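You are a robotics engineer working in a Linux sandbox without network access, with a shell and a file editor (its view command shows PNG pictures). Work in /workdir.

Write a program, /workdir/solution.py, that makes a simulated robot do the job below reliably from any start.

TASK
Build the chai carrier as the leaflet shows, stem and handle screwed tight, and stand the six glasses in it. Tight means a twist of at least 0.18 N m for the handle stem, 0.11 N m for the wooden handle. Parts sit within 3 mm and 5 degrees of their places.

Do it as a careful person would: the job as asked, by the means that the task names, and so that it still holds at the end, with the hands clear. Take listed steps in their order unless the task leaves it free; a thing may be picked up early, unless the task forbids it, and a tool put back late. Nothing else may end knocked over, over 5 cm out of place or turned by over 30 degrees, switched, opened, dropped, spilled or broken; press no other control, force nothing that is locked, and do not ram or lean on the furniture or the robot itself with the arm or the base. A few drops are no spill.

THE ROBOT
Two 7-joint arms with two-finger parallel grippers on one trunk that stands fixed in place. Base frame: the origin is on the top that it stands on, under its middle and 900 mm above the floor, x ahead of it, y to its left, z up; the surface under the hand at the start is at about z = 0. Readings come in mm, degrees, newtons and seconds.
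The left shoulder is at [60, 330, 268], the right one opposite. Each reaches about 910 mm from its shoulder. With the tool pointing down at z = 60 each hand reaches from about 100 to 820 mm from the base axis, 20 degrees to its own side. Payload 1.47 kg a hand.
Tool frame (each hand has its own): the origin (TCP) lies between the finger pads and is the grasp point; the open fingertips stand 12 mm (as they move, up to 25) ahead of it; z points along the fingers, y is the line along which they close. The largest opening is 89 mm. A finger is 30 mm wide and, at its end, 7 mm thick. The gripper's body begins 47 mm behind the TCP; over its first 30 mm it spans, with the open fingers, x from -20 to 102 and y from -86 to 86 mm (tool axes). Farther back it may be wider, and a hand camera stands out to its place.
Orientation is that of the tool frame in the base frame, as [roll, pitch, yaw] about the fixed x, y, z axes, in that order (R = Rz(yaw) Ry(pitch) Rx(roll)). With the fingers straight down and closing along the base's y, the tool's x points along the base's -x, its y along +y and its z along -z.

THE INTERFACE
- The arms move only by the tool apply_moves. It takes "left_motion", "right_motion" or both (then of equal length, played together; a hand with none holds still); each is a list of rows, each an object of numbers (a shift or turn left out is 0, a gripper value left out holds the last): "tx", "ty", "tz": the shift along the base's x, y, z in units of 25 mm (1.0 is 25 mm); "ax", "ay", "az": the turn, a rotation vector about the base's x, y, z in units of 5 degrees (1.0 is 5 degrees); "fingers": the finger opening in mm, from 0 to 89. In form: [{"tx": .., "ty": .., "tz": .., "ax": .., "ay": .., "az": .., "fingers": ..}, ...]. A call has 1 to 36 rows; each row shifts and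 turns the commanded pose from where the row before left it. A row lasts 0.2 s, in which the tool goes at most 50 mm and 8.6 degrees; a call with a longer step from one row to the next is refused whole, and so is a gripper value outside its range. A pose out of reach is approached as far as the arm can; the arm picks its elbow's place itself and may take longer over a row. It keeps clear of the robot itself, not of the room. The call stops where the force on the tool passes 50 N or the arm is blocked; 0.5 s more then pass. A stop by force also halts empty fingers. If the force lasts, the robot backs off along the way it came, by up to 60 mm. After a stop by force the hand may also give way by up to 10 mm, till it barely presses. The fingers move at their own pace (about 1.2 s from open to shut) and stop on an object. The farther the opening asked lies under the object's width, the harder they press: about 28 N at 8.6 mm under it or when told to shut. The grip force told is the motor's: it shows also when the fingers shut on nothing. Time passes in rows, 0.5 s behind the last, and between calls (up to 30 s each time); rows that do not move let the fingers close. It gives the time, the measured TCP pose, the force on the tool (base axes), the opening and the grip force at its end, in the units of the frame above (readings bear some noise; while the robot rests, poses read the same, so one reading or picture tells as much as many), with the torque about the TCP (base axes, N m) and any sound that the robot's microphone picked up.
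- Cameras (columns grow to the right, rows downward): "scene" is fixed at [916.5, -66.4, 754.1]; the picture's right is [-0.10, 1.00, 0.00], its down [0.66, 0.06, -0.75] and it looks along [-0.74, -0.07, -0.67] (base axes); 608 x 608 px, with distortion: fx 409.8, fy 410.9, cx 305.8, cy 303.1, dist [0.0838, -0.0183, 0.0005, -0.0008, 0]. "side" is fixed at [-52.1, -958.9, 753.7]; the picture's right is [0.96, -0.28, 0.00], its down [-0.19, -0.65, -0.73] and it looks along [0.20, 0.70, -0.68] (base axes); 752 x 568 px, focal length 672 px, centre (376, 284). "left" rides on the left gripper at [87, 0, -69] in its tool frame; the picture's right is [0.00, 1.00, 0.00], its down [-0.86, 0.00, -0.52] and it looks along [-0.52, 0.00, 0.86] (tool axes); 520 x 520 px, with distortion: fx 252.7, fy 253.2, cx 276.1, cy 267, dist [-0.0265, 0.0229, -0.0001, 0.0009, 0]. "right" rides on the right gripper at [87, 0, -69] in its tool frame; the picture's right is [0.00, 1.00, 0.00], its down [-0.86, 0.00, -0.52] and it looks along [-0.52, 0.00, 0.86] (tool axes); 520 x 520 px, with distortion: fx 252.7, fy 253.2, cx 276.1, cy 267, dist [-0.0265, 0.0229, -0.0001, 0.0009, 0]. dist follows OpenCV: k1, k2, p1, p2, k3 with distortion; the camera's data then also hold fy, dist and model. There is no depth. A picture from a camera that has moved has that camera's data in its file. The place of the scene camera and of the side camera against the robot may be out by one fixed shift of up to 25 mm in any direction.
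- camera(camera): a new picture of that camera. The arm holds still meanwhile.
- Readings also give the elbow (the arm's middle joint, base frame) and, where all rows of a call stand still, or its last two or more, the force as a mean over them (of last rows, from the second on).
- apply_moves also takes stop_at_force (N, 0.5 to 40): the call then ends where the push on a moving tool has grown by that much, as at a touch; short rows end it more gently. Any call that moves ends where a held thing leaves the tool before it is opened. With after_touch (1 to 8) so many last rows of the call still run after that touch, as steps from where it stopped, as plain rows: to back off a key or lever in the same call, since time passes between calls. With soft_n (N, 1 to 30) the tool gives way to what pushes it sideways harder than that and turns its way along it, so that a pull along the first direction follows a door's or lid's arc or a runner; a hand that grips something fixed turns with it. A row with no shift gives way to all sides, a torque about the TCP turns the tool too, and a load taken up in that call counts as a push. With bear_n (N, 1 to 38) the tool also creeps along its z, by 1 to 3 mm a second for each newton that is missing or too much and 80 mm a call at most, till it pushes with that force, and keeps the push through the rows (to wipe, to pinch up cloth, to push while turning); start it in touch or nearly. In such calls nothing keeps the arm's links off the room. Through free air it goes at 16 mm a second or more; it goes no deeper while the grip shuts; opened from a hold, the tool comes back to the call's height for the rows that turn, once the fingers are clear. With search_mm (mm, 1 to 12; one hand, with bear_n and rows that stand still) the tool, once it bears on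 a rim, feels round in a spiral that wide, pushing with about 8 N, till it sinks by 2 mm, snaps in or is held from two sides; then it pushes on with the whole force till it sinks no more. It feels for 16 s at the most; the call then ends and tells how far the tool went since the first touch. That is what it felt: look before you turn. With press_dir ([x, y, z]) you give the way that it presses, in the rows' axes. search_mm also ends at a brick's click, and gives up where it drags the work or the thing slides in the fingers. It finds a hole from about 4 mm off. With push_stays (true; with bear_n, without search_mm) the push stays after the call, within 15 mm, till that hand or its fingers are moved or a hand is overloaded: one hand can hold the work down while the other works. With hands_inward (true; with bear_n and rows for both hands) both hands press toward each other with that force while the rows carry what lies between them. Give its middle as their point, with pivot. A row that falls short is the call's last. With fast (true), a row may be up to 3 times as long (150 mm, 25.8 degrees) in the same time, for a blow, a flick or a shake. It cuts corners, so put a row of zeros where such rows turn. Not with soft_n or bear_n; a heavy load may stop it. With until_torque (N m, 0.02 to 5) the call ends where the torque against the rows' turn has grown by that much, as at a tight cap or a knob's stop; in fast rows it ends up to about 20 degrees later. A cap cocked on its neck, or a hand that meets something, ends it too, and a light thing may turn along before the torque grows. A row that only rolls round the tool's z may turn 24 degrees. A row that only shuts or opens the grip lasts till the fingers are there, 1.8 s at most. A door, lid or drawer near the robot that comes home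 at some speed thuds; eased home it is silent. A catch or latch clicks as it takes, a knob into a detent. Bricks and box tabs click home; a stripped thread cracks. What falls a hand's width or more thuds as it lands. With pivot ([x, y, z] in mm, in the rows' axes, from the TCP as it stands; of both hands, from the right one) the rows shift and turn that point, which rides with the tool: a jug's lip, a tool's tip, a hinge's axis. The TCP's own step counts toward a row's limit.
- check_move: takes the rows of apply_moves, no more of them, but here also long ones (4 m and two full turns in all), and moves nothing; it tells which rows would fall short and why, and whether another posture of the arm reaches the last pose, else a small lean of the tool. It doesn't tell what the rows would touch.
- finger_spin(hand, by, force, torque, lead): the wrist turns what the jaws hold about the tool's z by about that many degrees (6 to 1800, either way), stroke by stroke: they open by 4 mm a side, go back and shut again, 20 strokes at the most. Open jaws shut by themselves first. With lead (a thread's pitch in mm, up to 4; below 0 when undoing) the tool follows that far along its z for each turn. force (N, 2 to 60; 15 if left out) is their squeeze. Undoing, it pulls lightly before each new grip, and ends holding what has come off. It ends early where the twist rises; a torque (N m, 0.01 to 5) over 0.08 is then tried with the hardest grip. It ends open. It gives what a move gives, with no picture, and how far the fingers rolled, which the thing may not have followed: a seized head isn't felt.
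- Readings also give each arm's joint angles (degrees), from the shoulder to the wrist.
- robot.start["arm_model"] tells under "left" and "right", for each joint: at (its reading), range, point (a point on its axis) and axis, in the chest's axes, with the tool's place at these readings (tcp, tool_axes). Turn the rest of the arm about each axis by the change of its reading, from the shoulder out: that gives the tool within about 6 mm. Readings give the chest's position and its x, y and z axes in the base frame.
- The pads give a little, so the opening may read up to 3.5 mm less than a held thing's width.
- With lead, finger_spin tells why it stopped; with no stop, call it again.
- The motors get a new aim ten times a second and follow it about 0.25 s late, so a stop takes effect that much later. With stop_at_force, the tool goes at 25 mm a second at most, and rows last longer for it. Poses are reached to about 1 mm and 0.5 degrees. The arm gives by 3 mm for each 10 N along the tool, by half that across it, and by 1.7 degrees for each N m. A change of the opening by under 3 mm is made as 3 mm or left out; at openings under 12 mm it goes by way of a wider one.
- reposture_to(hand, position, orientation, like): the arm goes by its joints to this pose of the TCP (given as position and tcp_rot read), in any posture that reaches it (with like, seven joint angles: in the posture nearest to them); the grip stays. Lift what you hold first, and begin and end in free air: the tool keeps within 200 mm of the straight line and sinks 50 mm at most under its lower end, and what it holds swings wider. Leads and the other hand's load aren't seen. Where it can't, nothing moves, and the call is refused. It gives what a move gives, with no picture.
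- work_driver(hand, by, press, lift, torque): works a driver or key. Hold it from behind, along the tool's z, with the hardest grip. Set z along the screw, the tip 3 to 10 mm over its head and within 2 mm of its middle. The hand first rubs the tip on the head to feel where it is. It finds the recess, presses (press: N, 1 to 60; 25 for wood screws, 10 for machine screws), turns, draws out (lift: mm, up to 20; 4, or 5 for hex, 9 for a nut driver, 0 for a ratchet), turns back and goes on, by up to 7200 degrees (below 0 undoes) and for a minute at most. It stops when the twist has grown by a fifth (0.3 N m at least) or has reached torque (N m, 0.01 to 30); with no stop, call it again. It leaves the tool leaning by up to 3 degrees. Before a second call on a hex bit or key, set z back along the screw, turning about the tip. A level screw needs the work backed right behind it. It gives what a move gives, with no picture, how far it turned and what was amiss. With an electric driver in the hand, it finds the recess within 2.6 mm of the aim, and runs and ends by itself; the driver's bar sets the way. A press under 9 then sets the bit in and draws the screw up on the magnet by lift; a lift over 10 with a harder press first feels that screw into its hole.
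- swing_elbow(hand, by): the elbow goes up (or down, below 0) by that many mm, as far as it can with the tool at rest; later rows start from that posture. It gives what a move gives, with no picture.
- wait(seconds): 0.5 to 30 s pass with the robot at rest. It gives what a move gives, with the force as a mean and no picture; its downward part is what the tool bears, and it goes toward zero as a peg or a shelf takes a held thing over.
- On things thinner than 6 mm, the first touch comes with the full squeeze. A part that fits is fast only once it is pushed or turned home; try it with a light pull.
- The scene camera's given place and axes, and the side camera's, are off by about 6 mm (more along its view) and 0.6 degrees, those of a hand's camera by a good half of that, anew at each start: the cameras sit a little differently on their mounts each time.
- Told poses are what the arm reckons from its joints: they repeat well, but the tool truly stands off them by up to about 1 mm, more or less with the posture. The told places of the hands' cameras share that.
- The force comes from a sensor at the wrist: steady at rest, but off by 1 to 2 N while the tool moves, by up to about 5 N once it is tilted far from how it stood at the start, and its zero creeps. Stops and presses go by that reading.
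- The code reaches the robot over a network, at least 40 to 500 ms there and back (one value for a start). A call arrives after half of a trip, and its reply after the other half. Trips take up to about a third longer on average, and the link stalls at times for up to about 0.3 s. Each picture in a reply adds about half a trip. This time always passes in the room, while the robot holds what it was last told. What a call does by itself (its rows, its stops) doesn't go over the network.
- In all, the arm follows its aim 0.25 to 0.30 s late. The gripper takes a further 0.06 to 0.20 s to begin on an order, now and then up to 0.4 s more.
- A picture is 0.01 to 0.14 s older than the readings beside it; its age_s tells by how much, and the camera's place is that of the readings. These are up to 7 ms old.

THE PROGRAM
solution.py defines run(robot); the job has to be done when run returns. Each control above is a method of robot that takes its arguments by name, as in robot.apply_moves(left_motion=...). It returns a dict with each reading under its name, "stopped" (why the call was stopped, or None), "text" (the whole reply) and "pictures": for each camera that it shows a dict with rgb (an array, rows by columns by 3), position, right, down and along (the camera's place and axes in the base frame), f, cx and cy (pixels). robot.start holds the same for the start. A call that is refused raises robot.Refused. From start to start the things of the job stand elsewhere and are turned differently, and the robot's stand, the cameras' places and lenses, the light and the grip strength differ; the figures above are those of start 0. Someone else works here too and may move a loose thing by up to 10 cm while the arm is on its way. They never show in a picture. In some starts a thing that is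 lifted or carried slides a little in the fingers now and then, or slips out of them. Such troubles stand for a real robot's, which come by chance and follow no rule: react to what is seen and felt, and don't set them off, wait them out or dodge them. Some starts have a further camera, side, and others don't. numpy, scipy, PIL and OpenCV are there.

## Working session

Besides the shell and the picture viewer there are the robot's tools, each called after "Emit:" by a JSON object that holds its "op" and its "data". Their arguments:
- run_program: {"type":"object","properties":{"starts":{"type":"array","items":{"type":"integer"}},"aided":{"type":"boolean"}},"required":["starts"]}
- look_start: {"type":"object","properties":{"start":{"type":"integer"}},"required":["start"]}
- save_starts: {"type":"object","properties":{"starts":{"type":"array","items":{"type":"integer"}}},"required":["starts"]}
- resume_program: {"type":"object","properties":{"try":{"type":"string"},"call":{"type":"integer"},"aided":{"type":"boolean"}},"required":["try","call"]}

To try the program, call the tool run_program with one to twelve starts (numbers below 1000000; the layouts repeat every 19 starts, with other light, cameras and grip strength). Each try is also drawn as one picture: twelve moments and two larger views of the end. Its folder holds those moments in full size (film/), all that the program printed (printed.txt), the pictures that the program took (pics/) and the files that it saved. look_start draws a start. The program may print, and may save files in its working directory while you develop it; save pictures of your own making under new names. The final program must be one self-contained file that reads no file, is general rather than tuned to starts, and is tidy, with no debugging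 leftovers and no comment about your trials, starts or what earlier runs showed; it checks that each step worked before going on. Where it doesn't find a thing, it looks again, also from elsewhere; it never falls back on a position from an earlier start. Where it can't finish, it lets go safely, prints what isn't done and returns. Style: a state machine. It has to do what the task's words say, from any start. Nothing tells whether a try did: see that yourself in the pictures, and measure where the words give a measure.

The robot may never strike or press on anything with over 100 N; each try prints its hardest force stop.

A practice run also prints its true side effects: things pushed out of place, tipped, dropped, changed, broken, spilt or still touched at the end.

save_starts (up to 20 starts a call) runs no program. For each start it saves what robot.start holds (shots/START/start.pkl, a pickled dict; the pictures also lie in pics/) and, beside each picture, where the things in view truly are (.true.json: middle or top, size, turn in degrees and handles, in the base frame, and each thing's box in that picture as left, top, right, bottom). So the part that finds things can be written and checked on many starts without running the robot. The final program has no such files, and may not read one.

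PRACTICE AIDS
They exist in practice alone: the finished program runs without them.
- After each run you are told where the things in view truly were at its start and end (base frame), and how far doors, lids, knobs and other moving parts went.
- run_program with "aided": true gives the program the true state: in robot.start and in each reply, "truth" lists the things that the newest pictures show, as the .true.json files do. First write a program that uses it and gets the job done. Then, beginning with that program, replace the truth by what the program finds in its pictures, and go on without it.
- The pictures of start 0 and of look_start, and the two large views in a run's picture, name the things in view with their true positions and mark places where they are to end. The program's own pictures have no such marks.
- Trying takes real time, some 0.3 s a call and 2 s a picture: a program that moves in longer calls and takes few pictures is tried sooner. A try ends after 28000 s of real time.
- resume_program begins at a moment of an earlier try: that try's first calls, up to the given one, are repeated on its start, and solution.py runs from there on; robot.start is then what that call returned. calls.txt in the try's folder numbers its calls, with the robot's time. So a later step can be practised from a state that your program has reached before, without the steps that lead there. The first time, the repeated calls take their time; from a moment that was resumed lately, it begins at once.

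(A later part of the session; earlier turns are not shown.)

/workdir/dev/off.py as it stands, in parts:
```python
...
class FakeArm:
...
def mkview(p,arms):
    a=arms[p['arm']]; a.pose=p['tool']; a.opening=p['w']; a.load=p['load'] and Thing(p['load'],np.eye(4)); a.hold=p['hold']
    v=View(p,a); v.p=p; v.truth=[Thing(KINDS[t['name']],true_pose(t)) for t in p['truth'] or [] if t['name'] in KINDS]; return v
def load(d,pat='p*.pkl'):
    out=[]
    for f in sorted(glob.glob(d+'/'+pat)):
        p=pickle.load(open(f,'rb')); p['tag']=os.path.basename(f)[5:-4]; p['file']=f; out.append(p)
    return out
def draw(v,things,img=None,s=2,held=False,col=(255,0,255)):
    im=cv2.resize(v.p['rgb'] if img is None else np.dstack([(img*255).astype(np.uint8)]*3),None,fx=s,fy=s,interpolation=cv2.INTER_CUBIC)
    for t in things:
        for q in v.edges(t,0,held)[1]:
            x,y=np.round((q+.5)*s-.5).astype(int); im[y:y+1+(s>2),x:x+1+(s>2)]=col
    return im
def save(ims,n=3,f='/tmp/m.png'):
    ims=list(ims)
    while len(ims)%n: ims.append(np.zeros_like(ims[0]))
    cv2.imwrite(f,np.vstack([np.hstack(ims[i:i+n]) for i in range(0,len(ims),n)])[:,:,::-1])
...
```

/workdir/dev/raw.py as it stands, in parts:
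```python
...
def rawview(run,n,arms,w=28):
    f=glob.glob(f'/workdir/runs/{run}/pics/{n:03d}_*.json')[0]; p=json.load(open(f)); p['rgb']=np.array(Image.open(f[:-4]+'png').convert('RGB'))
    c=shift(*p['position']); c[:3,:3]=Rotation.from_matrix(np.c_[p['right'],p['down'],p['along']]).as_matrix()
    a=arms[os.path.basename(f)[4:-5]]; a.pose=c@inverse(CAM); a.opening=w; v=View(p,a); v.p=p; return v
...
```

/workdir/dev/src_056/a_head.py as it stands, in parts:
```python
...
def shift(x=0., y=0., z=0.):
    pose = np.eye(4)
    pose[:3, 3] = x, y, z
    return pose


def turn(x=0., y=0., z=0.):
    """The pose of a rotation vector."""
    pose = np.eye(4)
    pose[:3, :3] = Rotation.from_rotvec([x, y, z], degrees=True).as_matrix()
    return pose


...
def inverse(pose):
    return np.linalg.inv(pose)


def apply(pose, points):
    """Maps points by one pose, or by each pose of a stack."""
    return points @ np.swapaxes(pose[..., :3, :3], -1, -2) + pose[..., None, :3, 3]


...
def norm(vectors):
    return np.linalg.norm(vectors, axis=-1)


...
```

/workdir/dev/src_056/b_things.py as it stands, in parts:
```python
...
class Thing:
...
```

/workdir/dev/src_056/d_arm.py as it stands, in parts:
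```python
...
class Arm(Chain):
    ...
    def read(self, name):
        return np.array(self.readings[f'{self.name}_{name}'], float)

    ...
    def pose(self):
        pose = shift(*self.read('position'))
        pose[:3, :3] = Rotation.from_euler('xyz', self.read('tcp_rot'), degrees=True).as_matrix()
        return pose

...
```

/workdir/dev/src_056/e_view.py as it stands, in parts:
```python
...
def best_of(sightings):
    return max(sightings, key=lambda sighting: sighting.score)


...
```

```bash
cd /workdir && cat src/e_view.py && cat dev/raw.py && ls runs/066_start441/pics | sed -n 1,10p
```

```text
# ---------------------------------------------------------------- pictures

Sighting = namedtuple('Sighting', 'pose score seen')
Sighting.__doc__ = "A fitted pose, the contrast along the thing's outline there (0 to 1), and the share of it in view."


def best_of(sightings):
    return max(sightings, key=lambda sighting: sighting.score)


def ramp(values, none, full):
    return np.clip((values - none) / (full - none), 0, 1)


def materials(rgb):
    """How much each pixel looks like each material, judged by its hue against that of the table."""
    smooth = gaussian_filter(rgb.astype(float), (.7, .7, 0))
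    red, green, blue = np.moveaxis(np.log(smooth + 4), -1, 0)
    warmth, tint = red - blue, green - (red + blue) / 2
    lit = (smooth.mean(2) > 50) & (smooth.max(2) < 235)
    lit[int(.8 * len(lit)):] = False
    table = lit & (abs(warmth - .2) < .35)
    for _ in range(3):
        white = np.median(warmth[table]), np.median(tint[table])
        table = lit & (abs(warmth - white[0]) < .15)
    warmth, tint = warmth - white[0], tint - white[1]
    brass = ramp(tint, .11, .24) * ramp(warmth, .25, .5)
    tint = tint - .14 * warmth
    return {'brass': brass,
            'teak': ramp(tint, -.025, -.1) * ramp(warmth, -.05, .1),
            'pine': ramp(warmth, .12, .48) * ramp(tint, -.09, -.04),
            'veil': 8 * (green - red) * (1 - brass),
            'glass': ramp(tint, -.01, .06) * ramp(tint, .17, .12) * (1 - brass) * ramp(smooth.mean(2), 15, 30)}


def pick_out(image, pixels):
    return map_coordinates(image, (pixels[..., 1], pixels[..., 0]), order=1)


def paint(mask, polygon, value):
    cv2.fillPoly(mask, [np.round(polygon).astype(np.int32)], int(value))


class View:
    """A picture from a hand's camera, with the parts of it that the hand and its load leave open."""

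    def __init__(self, picture, arm):
        self.arm, self.evidence = arm, materials(picture['rgb'])
        self.colours = gaussian_filter(np.moveaxis(picture['rgb'], -1, 0).astype(float), (0, .6, .6))
        self.told = shift(*picture['position'])
        self.told[:3, :3] = Rotation.from_matrix(np.c_[picture['right'], picture['down'], picture['along']]).as_matrix()
        self.focus = np.array([picture['f'], picture.get('fy', picture['f'])])
        self.centre = np.array([picture['cx'], picture['cy']])
        self.lens = picture.get('dist', np.zeros(5))
        self.past_hand = np.zeros(picture['rgb'].shape[:2], np.uint8)
        self.past_hand[4:int(.83 * len(self.past_hand)), 4:-4] = 1
        for finger in np.split(hand_balls(arm.opening)[11:], 2):
            skin = finger[:, None, :3] + (finger[:, None, 3:] + 2) * np.r_[np.eye(3), -np.eye(3)]
            pixels = self.project(apply(arm.pose, skin.reshape(-1, 3)))
            paint(self.past_hand, cv2.convexHull(pixels.astype(np.float32)), 0)
        past_load = self.past([Thing(arm.load.kind, arm.pose @ arm.hold)] if arm.load else [])
        self.open = cv2.erode(self.past_hand & past_load, np.ones((9, 9), np.uint8))

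    @property
    def pose(self):
        return self.told @ self.arm.mount

    def project(self, points):
        local = apply(inverse(self.pose), points)
        flat = np.clip(local[..., :2] / np.maximum(local[..., 2:], 5), -3, 3)
        k1, k2, p1, p2, k3 = self.lens
        square = np.minimum((flat ** 2).sum(-1, keepdims=True), 2.5)
        bent = flat * (1 + square * (k1 + square * (k2 + square * k3)) + 2 * flat @ [[p2], [p1]]) + square * (p2, p1)
        return bent * self.focus + self.centre

    def contours(self, thing):
        """The closed outlines of a thing from here, in its own frame: (points, material, whether it is a hole)."""
        eye = apply(inverse(thing.pose), self.pose[None, :3, 3])[0]
        if thing.kind in PLATES:
            return plate_contours(thing, eye)
        contours = []
        for piece in thing.pieces:
            points = rims(piece)
            if thing.kind != 'pillar' or piece.heights[0] > 0 or not thing.upright or thing.place[2] > 10:
                pixels = self.project(apply(thing.pose, points))
                order = cv2.convexHull(pixels.astype(np.float32), returnPoints=False).ravel()
                order = np.r_[order, order[0]]
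                way = np.r_[0, np.cumsum(norm(np.diff(pixels[order], axis=0)))]
                marks = np.linspace(0, way[-1], int(np.clip(way[-1] / 2, 12, 100)), endpoint=False)
                outline = np.transpose([np.interp(marks, way, axis) for axis in points[order].T])
                contours.append((outline, piece.material, False))
        return contours

    def past(self, things):
        """The part of the picture that the things don't cover."""
        mask = np.ones_like(self.past_hand)
        for thing in things:
            for points, _, hollow in self.contours(thing):
                paint(mask, self.project(apply(thing.pose, points)), hollow)
        return mask

    def without(self, things):
        view = copy(self)
        view.open = self.open & cv2.erode(self.past(things), np.ones((5, 5), np.uint8))
        return view

    def edges(self, thing, reach, held=False):
        """Along the open part of the outline: points, pixels, outward normals, evidence profiles; and its share."""
        steps = np.arange(-reach - 3, reach + 3.1, .5)
        contours = self.contours(thing)
        outlines = [self.project(apply(thing.pose, points)) for points, _, _ in contours]
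        parts, total = [], 0
        for (points, material, hollow), pixels in zip(contours, outlines):
            normals = outward(pixels) * (-1 if hollow else 1)
            keep = np.ones(len(points), bool)
            if thing.kind not in PLATES:
                for other in outlines:
                    if other is not pixels:
                        keep &= ((pixels[:, None] - other) * outward(other)).sum(-1).max(1) > .5
            total += keep.sum()
            keep &= pick_out(self.past_hand if held else self.open, pixels) > 0
            profiles = pick_out(self.evidence[material], (pixels[:, None] + steps[:, None] * normals[:, None])[keep])
            parts.append((points[keep], pixels[keep], normals[keep], profiles))
        points, pixels, normals, profiles = (np.concatenate(column) for column in zip(*parts))
        return points, pixels, normals, profiles, len(points) / max(total, 1)

    def shows(self, thing):
        """The share of a thing's outline that is in view."""
        return self.edges(thing, 0)[4]

    def sharpen(self, pixels, normals):
        """Moves points that lie near an edge onto the steepest change of colour."""
        steps = np.arange(-2.25, 2.3, .5)
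        profiles = np.array([pick_out(plane, pixels[:, None] + steps[:, None] * normals[:, None])
                             for plane in self.colours])
        change = (profiles[..., -2:] - profiles[..., :2]).sum(-1, keepdims=True)
        slopes = (np.diff(profiles) * change).sum(0)
        weights = np.maximum(slopes - .5 * slopes.max(1, keepdims=True), 1e-9)
        return pixels + (weights @ (steps[1:] - .25) / weights.sum(1))[:, None] * normals


def outward(pixels):
    """The outward normals of a closed outline."""
    along = np.roll(pixels, -1, 0) - np.roll(pixels, 1, 0)
    normals = along[:, ::-1] * (1, -1) / np.maximum(norm(along), 1e-6)[:, None]
    return normals * np.sign((normals * (pixels - pixels.mean(0))).sum())


def plate_contours(plate, eye):
    """The edge of a plate, its pads or holes, and on the deck the pillars' tips."""
    (low, high), _, material, length, width = plate.pieces[0]

    def wall(points, normals, low=low, high=high):
        """A wall that faces the eye ends at its foot, any other at its top."""
        return points * (1, 1, 0) + UP * np.where(((eye - points) * normals).sum(1, keepdims=True) < 0, high, low)

    sides = []
    for normal, half, span in zip(circle(4), (length, width) * 2, (width, length) * 2):
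        marks = np.linspace(6 - span, span - 6, span // 3)[:, None]
        sides.append(wall(half * normal + marks * np.cross(UP, normal), normal))
    contours, ring = [(np.concatenate(sides), material, False)], circle(36)
    contours += [(pad + 24 * ring if plate.kind == 'base' else wall(pad + 27 * ring, -ring), material, True)
                 for pad in plate.pads]
    if plate.kind == 'deck':
        contours += [(wall(corner + 4 * ring[::2], ring[::2], high, high + 4), 'brass', False) for corner in CORNERS]
    return contours


def steepest(profiles, reach):
    """Where each profile falls most, and by how much."""
    places = np.arange(-reach, reach + .1, .5)
    sums = np.cumsum(np.pad(profiles, ((0, 0), (1, 0))), 1)
    count = len(places)
    falls = (sums[:, 6:6 + count] - sums[:, :count] - sums[:, 13:] + sums[:, 7:7 + count]) / 6
    best = (falls - .1 * abs(places) / (reach + 1)).argmax(1)
    peak = falls[np.arange(len(best)), best]
    weights = np.maximum(falls - .6 * peak[:, None], 1e-9) * (abs(places - places[best, None]) < 2.5)
    return (weights * places).sum(1) / weights.sum(1), peak


def fit(thing, views, reaches=(6, 3, 2), spread=(20, 20, 0, 0, 0, 20), frame=None, mount=False):
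    """Moves a pose of the thing till its outline meets the edges in the views.

    The reaches say how many pixels away an edge is sought, round by round. The spread gives the expected shifts and
    turns, about the thing's middle or, for a held thing, the tool's frame. With mount, the camera's seat on the hand
    is fitted as well.
    """
    held, arm = frame is not None, views[0].arm
    frame = frame if held else shift(*thing.middle)
    spread = np.r_[spread, mount * np.array([4, 4, 4, .6, .6, .6])]
    free, own, trial = spread > 0, inverse(frame) @ thing.pose, Thing(thing.kind, thing.pose, thing.pads)

    def misses(shares):
        values = np.zeros(12)
        values[free] = shares * spread[free]
        trial.pose = frame @ shift(*values[:3]) @ turn(*values[3:6]) @ own
        if mount:
            arm.mount = shift(*values[6:9]) @ turn(*values[9:])
        return np.concatenate([((view.project(apply(trial.pose, points)) - marks) * normals).sum(1)
                               for view, points, marks, normals in targets] + [[]])

    shares = np.zeros(free.sum())
    for reach in reaches:
        targets, weights = [], []
        for view in views:
            points, pixels, normals, profiles, _ = view.edges(trial, reach, held)
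            offsets, falls = steepest(profiles, reach)
            marks = pixels + offsets[:, None] * normals
            targets.append((view, points, view.sharpen(marks, normals) if reach < 3 else marks, normals))
            weights.append(ramp(falls, .12, .6))
        weights = np.concatenate(weights)
        for _ in range(3):
            now = misses(shares)
            gain = np.transpose([(misses(shares + 1e-3 * step) - now) / 1e-3 for step in np.eye(len(shares))])
            trust = weights / (1 + (now / (.4 * reach)) ** 2)
            shares -= np.linalg.solve((gain.T * trust) @ gain + np.eye(len(shares)), gain.T @ (trust * now) + shares)
        misses(shares)
    profiles, shown = zip(*[view.edges(trial, 0, held)[3:] for view in views])
    falls = steepest(np.concatenate(profiles), 0)[1]
    return Sighting(trial.pose, falls.sum() / max(len(falls), 15), max(shown))


# views from the png+json pictures of an unlogged run; boot() repeats the first survey
exec(open('/workdir/dev/off.py').read())
import json
from PIL import Image
CAM=shift(87,0,-69); CAM[:3,:3]=Rotation.from_matrix(np.c_[(0,1,0),(-.857,0,-.515),(-.515,0,.857)]).as_matrix()
def rawview(run,n,arms,w=28):
    f=glob.glob(f'/workdir/runs/{run}/pics/{n:03d}_*.json')[0]; p=json.load(open(f)); p['rgb']=np.array(Image.open(f[:-4]+'png').convert('RGB'))
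    c=shift(*p['position']); c[:3,:3]=Rotation.from_matrix(np.c_[p['right'],p['down'],p['along']]).as_matrix()
    a=arms[os.path.basename(f)[4:-5]]; a.pose=c@inverse(CAM); a.opening=w; v=View(p,a); v.p=p; return v
def boot(run):
    arms={n:FakeArm(n) for n in('right','left')}; arms['right'].trunk=[Thing('mast',shift())]+[Thing('column',shift(60,s*330)) for s in(-1,1)]
    ns=sorted({int(os.path.basename(f)[:3]) for f in glob.glob(f'/workdir/runs/{run}/pics/*.png')})[1:13]
    vs=[rawview(run,n,arms,89) for n in ns]; w=World(); e=Eyes(None,w,list(arms.values()))
    e.find_carrier(vs[:3]); e.calibrate(arms['left'],vs[:6]); e.calibrate(arms['right'],vs); print('parts',e.find_parts(vs))
    return w,e,arms
000_left.json
000_left.png
000_right.json
000_right.png
000_scene.json
000_scene.png
000_side.json
000_side.png
009_left.json
009_left.png
```

```bash
cd /workdir && export OMP_NUM_THREADS=1 && cat dev/off.py && ls runs/066_start441/pics | grep -A3 -B3 227 | head; ls runs/*/p*_inspect.pkl | wc -l
```

```text
# offline harness: loads the source parts and makes views from saved pictures
import glob,pickle,time,sys,os
exec(''.join(open(f).read() for f in sorted(glob.glob('/workdir/src/*.py'))))
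np.set_printoptions(precision=1,suppress=True,linewidth=190)
KINDS={'carrier base':'base','glass rack':'rack','brass pillar':'pillar','chai glass':'glass','handle stem':'stem','wooden handle':'handle'}
HALF={'base':39,'rack':3,'pillar':30,'glass':42.5,'handle':16,'stem':45}
def true_pose(t):
    k=KINDS[t['name']]; c=np.array(t['centre'],float)
    if t['tilt']>60 and k in('stem','pillar','glass'): return lying(k,c,t['yaw'])
    if k=='handle': return shift(*c)@turn(z=t['yaw']+90)@shift(z=-16)
    return shift(*c)@turn(z=t['yaw'])@shift(z=-HALF[k])
class FakeArm:
    def __init__(s,n): s.name=n; s.mount=np.eye(4); s.load=None
def mkview(p,arms):
    a=arms[p['arm']]; a.pose=p['tool']; a.opening=p['w']; a.load=p['load'] and Thing(p['load'],np.eye(4)); a.hold=p['hold']
    v=View(p,a); v.p=p; v.truth=[Thing(KINDS[t['name']],true_pose(t)) for t in p['truth'] or [] if t['name'] in KINDS]; return v
def load(d,pat='p*.pkl'):
    out=[]
    for f in sorted(glob.glob(d+'/'+pat)):
        p=pickle.load(open(f,'rb')); p['tag']=os.path.basename(f)[5:-4]; p['file']=f; out.append(p)
    return out
def draw(v,things,img=None,s=2,held=False,col=(255,0,255)):
    im=cv2.resize(v.p['rgb'] if img is None else np.dstack([(img*255).astype(np.uint8)]*3),None,fx=s,fy=s,interpolation=cv2.INTER_CUBIC)
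    for t in things:
        for q in v.edges(t,0,held)[1]:
            x,y=np.round((q+.5)*s-.5).astype(int); im[y:y+1+(s>2),x:x+1+(s>2)]=col
    return im
def save(ims,n=3,f='/tmp/m.png'):
    ims=list(ims)
    while len(ims)%n: ims.append(np.zeros_like(ims[0]))
    cv2.imwrite(f,np.vstack([np.hstack(ims[i:i+n]) for i in range(0,len(ims),n)])[:,:,::-1])
class Stub: pass
def rebuild(f,start=None):
    """World, arms and planner as they were at a logged picture."""
    p=pickle.load(open(glob.glob('/workdir/runs/'+f+'*.pkl')[0],'rb')); w=World()
    for k,pose,seat in p['world']:
        t=Thing(k,pose); t.seat=seat; t.tight=True; w.things.append(t)
    w.edge=max(t.place[0] for t in w.all('board'))+25
    return (w,)+stubs(w)+(p,)
def stubs(w,s=0):
    r=Stub(); r.start=pickle.load(open(f'/workdir/shots/{s}/start.pkl','rb')); rd=dict(r.start)
    arms=[Arm(r,n,rd,w) for n in('right','left')]; arms[0].other,arms[1].other=arms[1],arms[0]
    for a in arms: rd[a.name+'_joint angles']=a.PARK
    return arms,Planner(w,arms)
def survey(run,last,count=6):
    """The world and the views of a logged survey that ends with this picture."""
    ps=[pickle.load(open(glob.glob('/workdir/runs/%s/p%03d_*'%(run,k))[0],'rb')) for k in range(last-count+1,last+1)]
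    arms={n:FakeArm(n) for n in('right','left')}; arms['right'].trunk=[Thing('mast',shift())]+[Thing('column',shift(60,s*330)) for s in(-1,1)]
    for p in ps: arms[p['arm']].mount=p['mount']
    w=World()
    for k,pose,seat in ps[-1]['world']:
        t=Thing(k,pose); t.seat=seat; t.tight=True; w.things.append(t)
    w.edge=max(t.place[0] for t in w.all('board'))+25
    vs=[mkview(p,arms) for p in ps]; return w,Eyes(None,w,list(arms.values())),vs
def crops(vs,things,c,r=40,s=5):
    ims=[]
    for v in vs:
        x,y=v.project(np.array([c],float))[0].astype(int)
        if 0<x<520 and 0<y<440: im=draw(v,things,s=s); x,y=np.clip((x,y),r,520-r); ims.append(im[s*(y-r):s*(y+r),s*(x-r):s*(x+r)])
    return ims
210_right.png
216_right.json
216_right.png
227_right.json
227_right.png
245_right.json
245_right.png
254_left.json
109
```

View /workdir/runs/066_start441/pics/227_right.png

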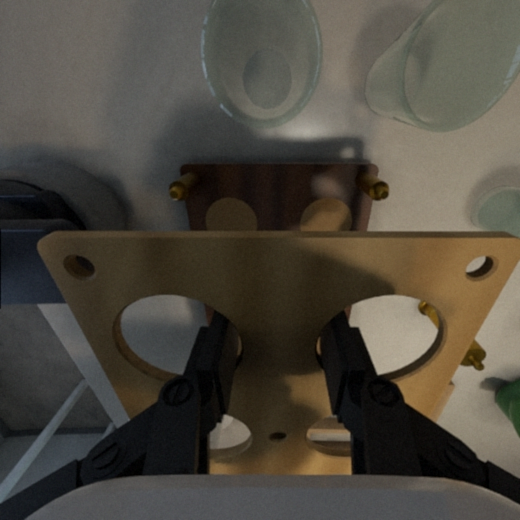

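```bash
cd /workdir && export OMP_NUM_THREADS=1 && cat > /tmp/insp.py <<'E'
exec(open('/workdir/dev/raw.py').read())
def est(view,a):
    held=a.pose@a.hold
    slips = np.eye(4), turn(y=12), turn(y=-12), shift(z=12), shift(z=-12)
    return [fit(Thing('rack', a.pose @ slip @ a.hold), [view], (12, 6, 2, 2),(5, 2, 5, 1, 8, 2), a.pose) for slip in slips]
rows=[]
for f in sorted(glob.glob('/workdir/runs/*/p*_inspect.pkl')):
    p=pickle.load(open(f,'rb'))
    if p['load']!='rack' or 'mount' not in p: continue
    arms={n:FakeArm(n) for n in('right','left')}; a=arms[p['arm']]; a.mount=p['mount']
    v=mkview(p,arms); ss=est(v,a); held=a.pose@a.hold; b=best_of(ss)
    s0=fit(Thing('rack',held),[v],(2,2),(1,1,1,.5,.5,.5),a.pose)
    t=[t for t in p['truth'] or [] if t['name']=='glass rack']
    d=norm(apply(b.pose-held,a.load.points)).mean()
    tr=((t[0]['centre']-Thing('rack',held).middle)@a.pose[:3,:3],t[0]['tilt']) if t else None
    if d>2.5 or tr and (norm(tr[0])>2.5 or tr[1]>1): print(f[14:],'d %.1f best %.2f stay %.2f'%(d,b.score,s0.score),'true',tr,'est',(Thing('rack',b.pose).middle-Thing('rack',held).middle)@a.pose[:3,:3],Rotation.from_matrix((inverse(a.pose)@b.pose@inverse(a.hold))[:3,:3]).as_rotvec(degrees=True))
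    rows.append((d,b.score,s0.score))
print(len(rows),np.percentile(rows,[0,10,50,90],axis=0).round(2).tolist())
E
python /tmp/insp.py
```

```text
026_start101/p030_inspect.pkl d 5.5 best 0.40 stay 0.30 true (array([ 0.3, -0.1,  3.6]), 3) est [-1.3  0.3  4.1] [-0.7  2.6 -0.1]
026_start104/p038_inspect.pkl d 5.4 best 0.35 stay 0.16 true (array([0.5, 0.1, 7.1]), 0) est [ 0.5 -0.9  5.4] [-0.   0.2  0.1]
026_start95/p030_inspect.pkl d 2.5 best 0.33 stay 0.26 true (array([-0.3,  1.2,  0.6]), 1) est [-0.5  2.2  0. ] [0.  0.5 0.1]
026_start96/p029_inspect.pkl d 15.3 best 0.08 stay -0.05 true (array([-1.5, -2.3, -0.9]), 14) est [ 0.7 -0.9 15.1] [ 0.4 -1.3  0.9]
026_start96/p030_inspect.pkl d 24.2 best 0.15 stay -0.00 true (array([-3.7, -2.2, -8.6]), 10) est [  7.2   5.1 -19.8] [ 1.1  0.6 -5.2]
026_start96/p031_inspect.pkl d 27.1 best 0.18 stay 0.04 true (array([-2. , -2. , -6.2]), 9) est [-12.7   4.9 -15.1] [  1.  -11.1  -5.1]
026_start96/p040_inspect.pkl d 12.9 best 0.45 stay 0.10 true (array([ 0.5,  2. , -1.2]), 10) est [-0.2  1.4 -1.4] [-10.1   1.9  -1.8]
026_start96/p041_inspect.pkl d 6.8 best 0.44 stay 0.30 true (array([ 0.9, -0.4, -0.7]), 4) est [ 0.7 -0.2 -1.2] [-3.8  3.  -0.9]
026_start96/p042_inspect.pkl d 7.9 best 0.43 stay 0.27 true (array([ 0.1,  1.4, -0.7]), 4) est [-0.2  0.8 -2.1] [-1.5  4.2 -0.9]
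026_start99/p030_inspect.pkl d 13.7 best 0.35 stay 0.18 true (array([-0. ,  0.3, 10.8]), 7) est [-0.1  1.3 10.7] [-0.4  6.7  0. ]
030_start107/p030_inspect.pkl d 2.9 best 0.37 stay 0.32 true (array([-0.3,  0.1,  0.4]), 0) est [-0.8  2.1 -0.7] [0.6 0.8 0.2]
031_start117/p038_inspect.pkl d 6.7 best 0.40 stay 0.32 true (array([0. , 0.5, 5.1]), 3) est [0.6 0.2 4.8] [-0.2  3.4 -0.2]
031_start122/p038_inspect.pkl d 2.8 best 0.42 stay 0.41 true (array([-0.9, -0.5, -0.2]), 1) est [-1.7 -0.1 -0.8] [-0.2  1.1  0.2]
035_start191/p029_inspect.pkl d 2.9 best 0.51 stay 0.48 true (array([-0.1,  0.9, -1. ]), 0) est [-0.   0.  -2.2] [-0.5  1.2  0.3]
035_start200/p036_inspect.pkl d 7.6 best 0.35 stay 0.26 true (array([0.9, 0.1, 6.1]), 4) est [-0.2  0.1  6.1] [-0.1  3.6  0.6]
036_start208/p038_inspect.pkl d 6.3 best 0.35 stay 0.29 true (array([1. , 0.5, 5.5]), 4) est [0.6 0.9 5.1] [-0.   3.  -0.2]
036_start210/p038_inspect.pkl d 3.0 best 0.44 stay 0.35 true (array([ 0.2,  0.1, -0.3]), 0) est [ 0.9 -0.1 -1.7] [-0.4  1.4  0.4]
036_start217/p039_inspect.pkl d 7.3 best 0.44 stay 0.08 true (array([0.4, 0.3, 7.5]), 0) est [ 0.5 -0.6  7.3] [ 0.1  0.2 -0. ]
036_start220/p045_inspect.pkl d 2.7 best 0.41 stay 0.33 true (array([ 0.4,  0.2, -0.7]), 0) est [ 1.7  0.8 -0.5] [0.1 1.  0.1]
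036_start225/p030_inspect.pkl d 10.1 best 0.35 stay 0.23 true (array([0.1, 0.3, 8.2]), 5) est [0.7 0.5 8.1] [0.  4.9 0.2]
041_start232/p058_inspect.pkl d 4.8 best 0.33 stay 0.31 true (array([-0. ,  1.2, -0.2]), 0) est [ 1.1 -0.5 -3.4] [-1.4 -1.8 -0.6]
041_start237/p048_inspect.pkl d 3.4 best 0.35 stay 0.26 true (array([ 0.4,  0.2, -0.6]), 0) est [ 0.1  2.1 -0.8] [0.2 1.4 0.1]
042_start232/p049_inspect.pkl d 4.7 best 0.33 stay 0.31 true (array([-0.1,  1. , -0. ]), 0) est [-0.3 -1.2 -3.1] [-1.3 -1.9 -0.5]
042_start237/p062_inspect.pkl d 3.0 best 0.35 stay 0.28 true (array([ 0.2,  0.3, -0.6]), 0) est [ 0.4  1.8 -0.7] [0.  1.3 0.1]
043_start241/p048_inspect.pkl d 6.2 best 0.37 stay 0.26 true (array([ 0.3, -0.4,  4.5]), 3) est [-1.4 -0.6  4.3] [-0.1  3.   0.2]
043_start247/p049_inspect.pkl d 2.5 best 0.38 stay 0.30 true (array([1.1, 0.2, 0. ]), 0) est [ 0.7 -2.  -0.3] [-0.5  0.6  0.2]
044_start251/p033_inspect.pkl d 5.8 best 0.33 stay 0.24 true (array([-0.1,  0.1,  3.5]), 2) est [-1.3  0.8  3.9] [-0.7  2.7 -0. ]
044_start252/p033_inspect.pkl d 3.0 best 0.35 stay 0.36 true (array([ 0.7,  0.3, -0.4]), 0) est [-1.3 -0.7 -2.1] [-1.  -0.8 -0.2]
051_start265/p068_inspect.pkl d 2.6 best 0.39 stay 0.39 true (array([-0.4,  0.4, -1.7]), 0) est [-0.1  1.5 -2. ] [-0.1 -0.8 -0.3]
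051_start267/p093_inspect.pkl d 16.8 best 0.39 stay 0.03 true (array([  0.4,   1. , -14.9]), 1) est [ -0.4   0.  -16.7] [-0.3  2.3  0.2]
051_start267/p105_inspect.pkl d 3.2 best 0.47 stay 0.39 true (array([ 0.1,  1.5, -0.4]), 0) est [-0.8 -0.1 -1.9] [-0.5  1.4  0.4]
052_start264/p056_inspect.pkl d 2.6 best 0.37 stay 0.33 true (array([0. , 0. , 0.6]), 0) est [-1.   1.1  0.7] [ 0.   1.1 -0. ]
052_start268/p066_inspect.pkl d 8.5 best 0.37 stay 0.20 true (array([-0.3, -0.4,  5.5]), 5) est [-1.8 -0.4  4.6] [ 1.2  4.3 -0.2]
052_start270/p086_inspect.pkl d 7.4 best 0.31 stay 0.26 true (array([0.5, 0.1, 5.5]), 3) est [0.2 1.1 5.1] [-0.   3.6  0.4]
053_start272/p062_inspect.pkl d 5.8 best 0.41 stay 0.33 true (array([0.2, 0.7, 5.1]), 3) est [0.  1.  4.1] [-0.1  2.9  0.1]
057_start281/p031_inspect.pkl d 15.7 best 0.43 stay 0.05 true (array([0.1, 0.5, 8.4]), 9) est [0.6 0.3 7.7] [-0.6  8.6 -0.2]
057_start283/p032_inspect.pkl d 5.5 best 0.39 stay 0.06 true (array([0.1, 0.1, 6. ]), 0) est [ 0.1 -0.9  5.4] [-0.2  0.9 -0.1]
057_start284/p066_inspect.pkl d 4.8 best 0.36 stay 0.33 true (array([0.3, 0.5, 4.1]), 2) est [-0.4  1.   3.5] [-0.   2.3  0.1]
057_start285/p033_inspect.pkl d 2.8 best 0.40 stay 0.33 true (array([-0.5, -0.5,  0.1]), 0) est [-1.2  1.6 -0.3] [0.4 1.  0.1]
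057_start287/p041_inspect.pkl d 5.7 best 0.30 stay 0.30 true (array([0.4, 0.4, 0.3]), 0) est [ 0.1  1.  -4.1] [ 1.  -2.7  0.2]
067_start441/p033_inspect.pkl d 10.1 best 0.28 stay 0.22 true (array([ 0.3, -0.2,  5. ]), 3) est [-3.3 -0.2 -5.3] [-1.3 -4.8 -0.4]
109 [[0.68, 0.08, -0.05], [1.39, 0.33, 0.22], [2.22, 0.39, 0.34], [7.66, 0.44, 0.43]]
```

```bash
cd /workdir && export OMP_NUM_THREADS=1 && cat > /tmp/insp2.py <<'E'
exec(open('/workdir/dev/raw.py').read())
p=pickle.load(open('/workdir/runs/067_start441/p033_inspect.pkl','rb'))
arms={n:FakeArm(n) for n in('right','left')}; a=arms[p['arm']]; a.mount=p['mount']
ims=[]
for k in 0,1:
    v=mkview(p,arms) if k==0 else rawview('066_start441',227,arms,42)
    held=a.pose@a.hold
    ss=[fit(Thing('rack', a.pose @ slip @ a.hold), [v], (12, 6, 2, 2),(5, 2, 5, 1, 8, 2), a.pose) for slip in (np.eye(4), turn(y=12), turn(y=-12), shift(z=12), shift(z=-12),turn(y=5))]
    ss.append(fit(Thing('rack',held),[v],(2,2),(5, 2, 5, 1, 8, 2),a.pose))
    ss.append(fit(Thing('rack',a.pose@turn(y=3.5)@a.hold),[v],(2,2),(5, 2, 5, 1, 8, 2),a.pose))
    for b in ss: print('%.2f'%b.score,(Thing('rack',b.pose).middle-Thing('rack',held).middle)@a.pose[:3,:3],Rotation.from_matrix((inverse(a.pose)@b.pose@inverse(a.hold))[:3,:3]).as_rotvec(degrees=True))
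    print()
    ims+=[draw(v,[Thing('rack',best_of(ss[:5]).pose)],s=2,held=True)[400:900],draw(v,[Thing('rack',held)],v.evidence['pine'],s=2,held=True)[400:900]]
save(ims,2)
E
python /tmp/insp2.py
```

```text
0.27 [-0.9 -0.7  5.7] [-0.4  3.2 -0. ]
0.27 [-0.9 -0.7  5.8] [-0.4  3.2 -0. ]
0.28 [-3.3 -0.2 -5.3] [-1.3 -4.8 -0.4]
0.19 [-4.1 -0.4  6.5] [ 0.1  0.2 -0.2]
0.20 [ -0.1  -0.4 -17.7] [-0.6 -8.  -0.1]
0.28 [-0.9 -0.7  5.7] [-0.4  3.2 -0. ]
0.22 [0.  0.3 0.9] [ 0.   0.6 -0.3]
0.26 [-0.   0.4  5.5] [-0.1  3.3 -0.7]

0.30 [ 0.1 -0.3 -1. ] [-1.4 -0.7 -0.6]
0.28 [ 0.2 -0.3 -0. ] [-1.  -0.1 -0.4]
0.29 [-0.6 -0.1 -5.2] [-1.6 -3.8 -0.6]
0.24 [-2.4 -1.4  2.9] [ 0.5 -1.6  0.1]
0.19 [  2.7  -0.6 -25.6] [ -1.  -13.2  -0.3]
0.28 [ 0.2 -0.1  0.6] [-0.7  0.2 -0.3]
0.27 [ 0.3 -0.2  1. ] [-0.7  0.5 -0.3]
0.28 [0.6 0.1 1.5] [-0.3  1.  -0.2]
```

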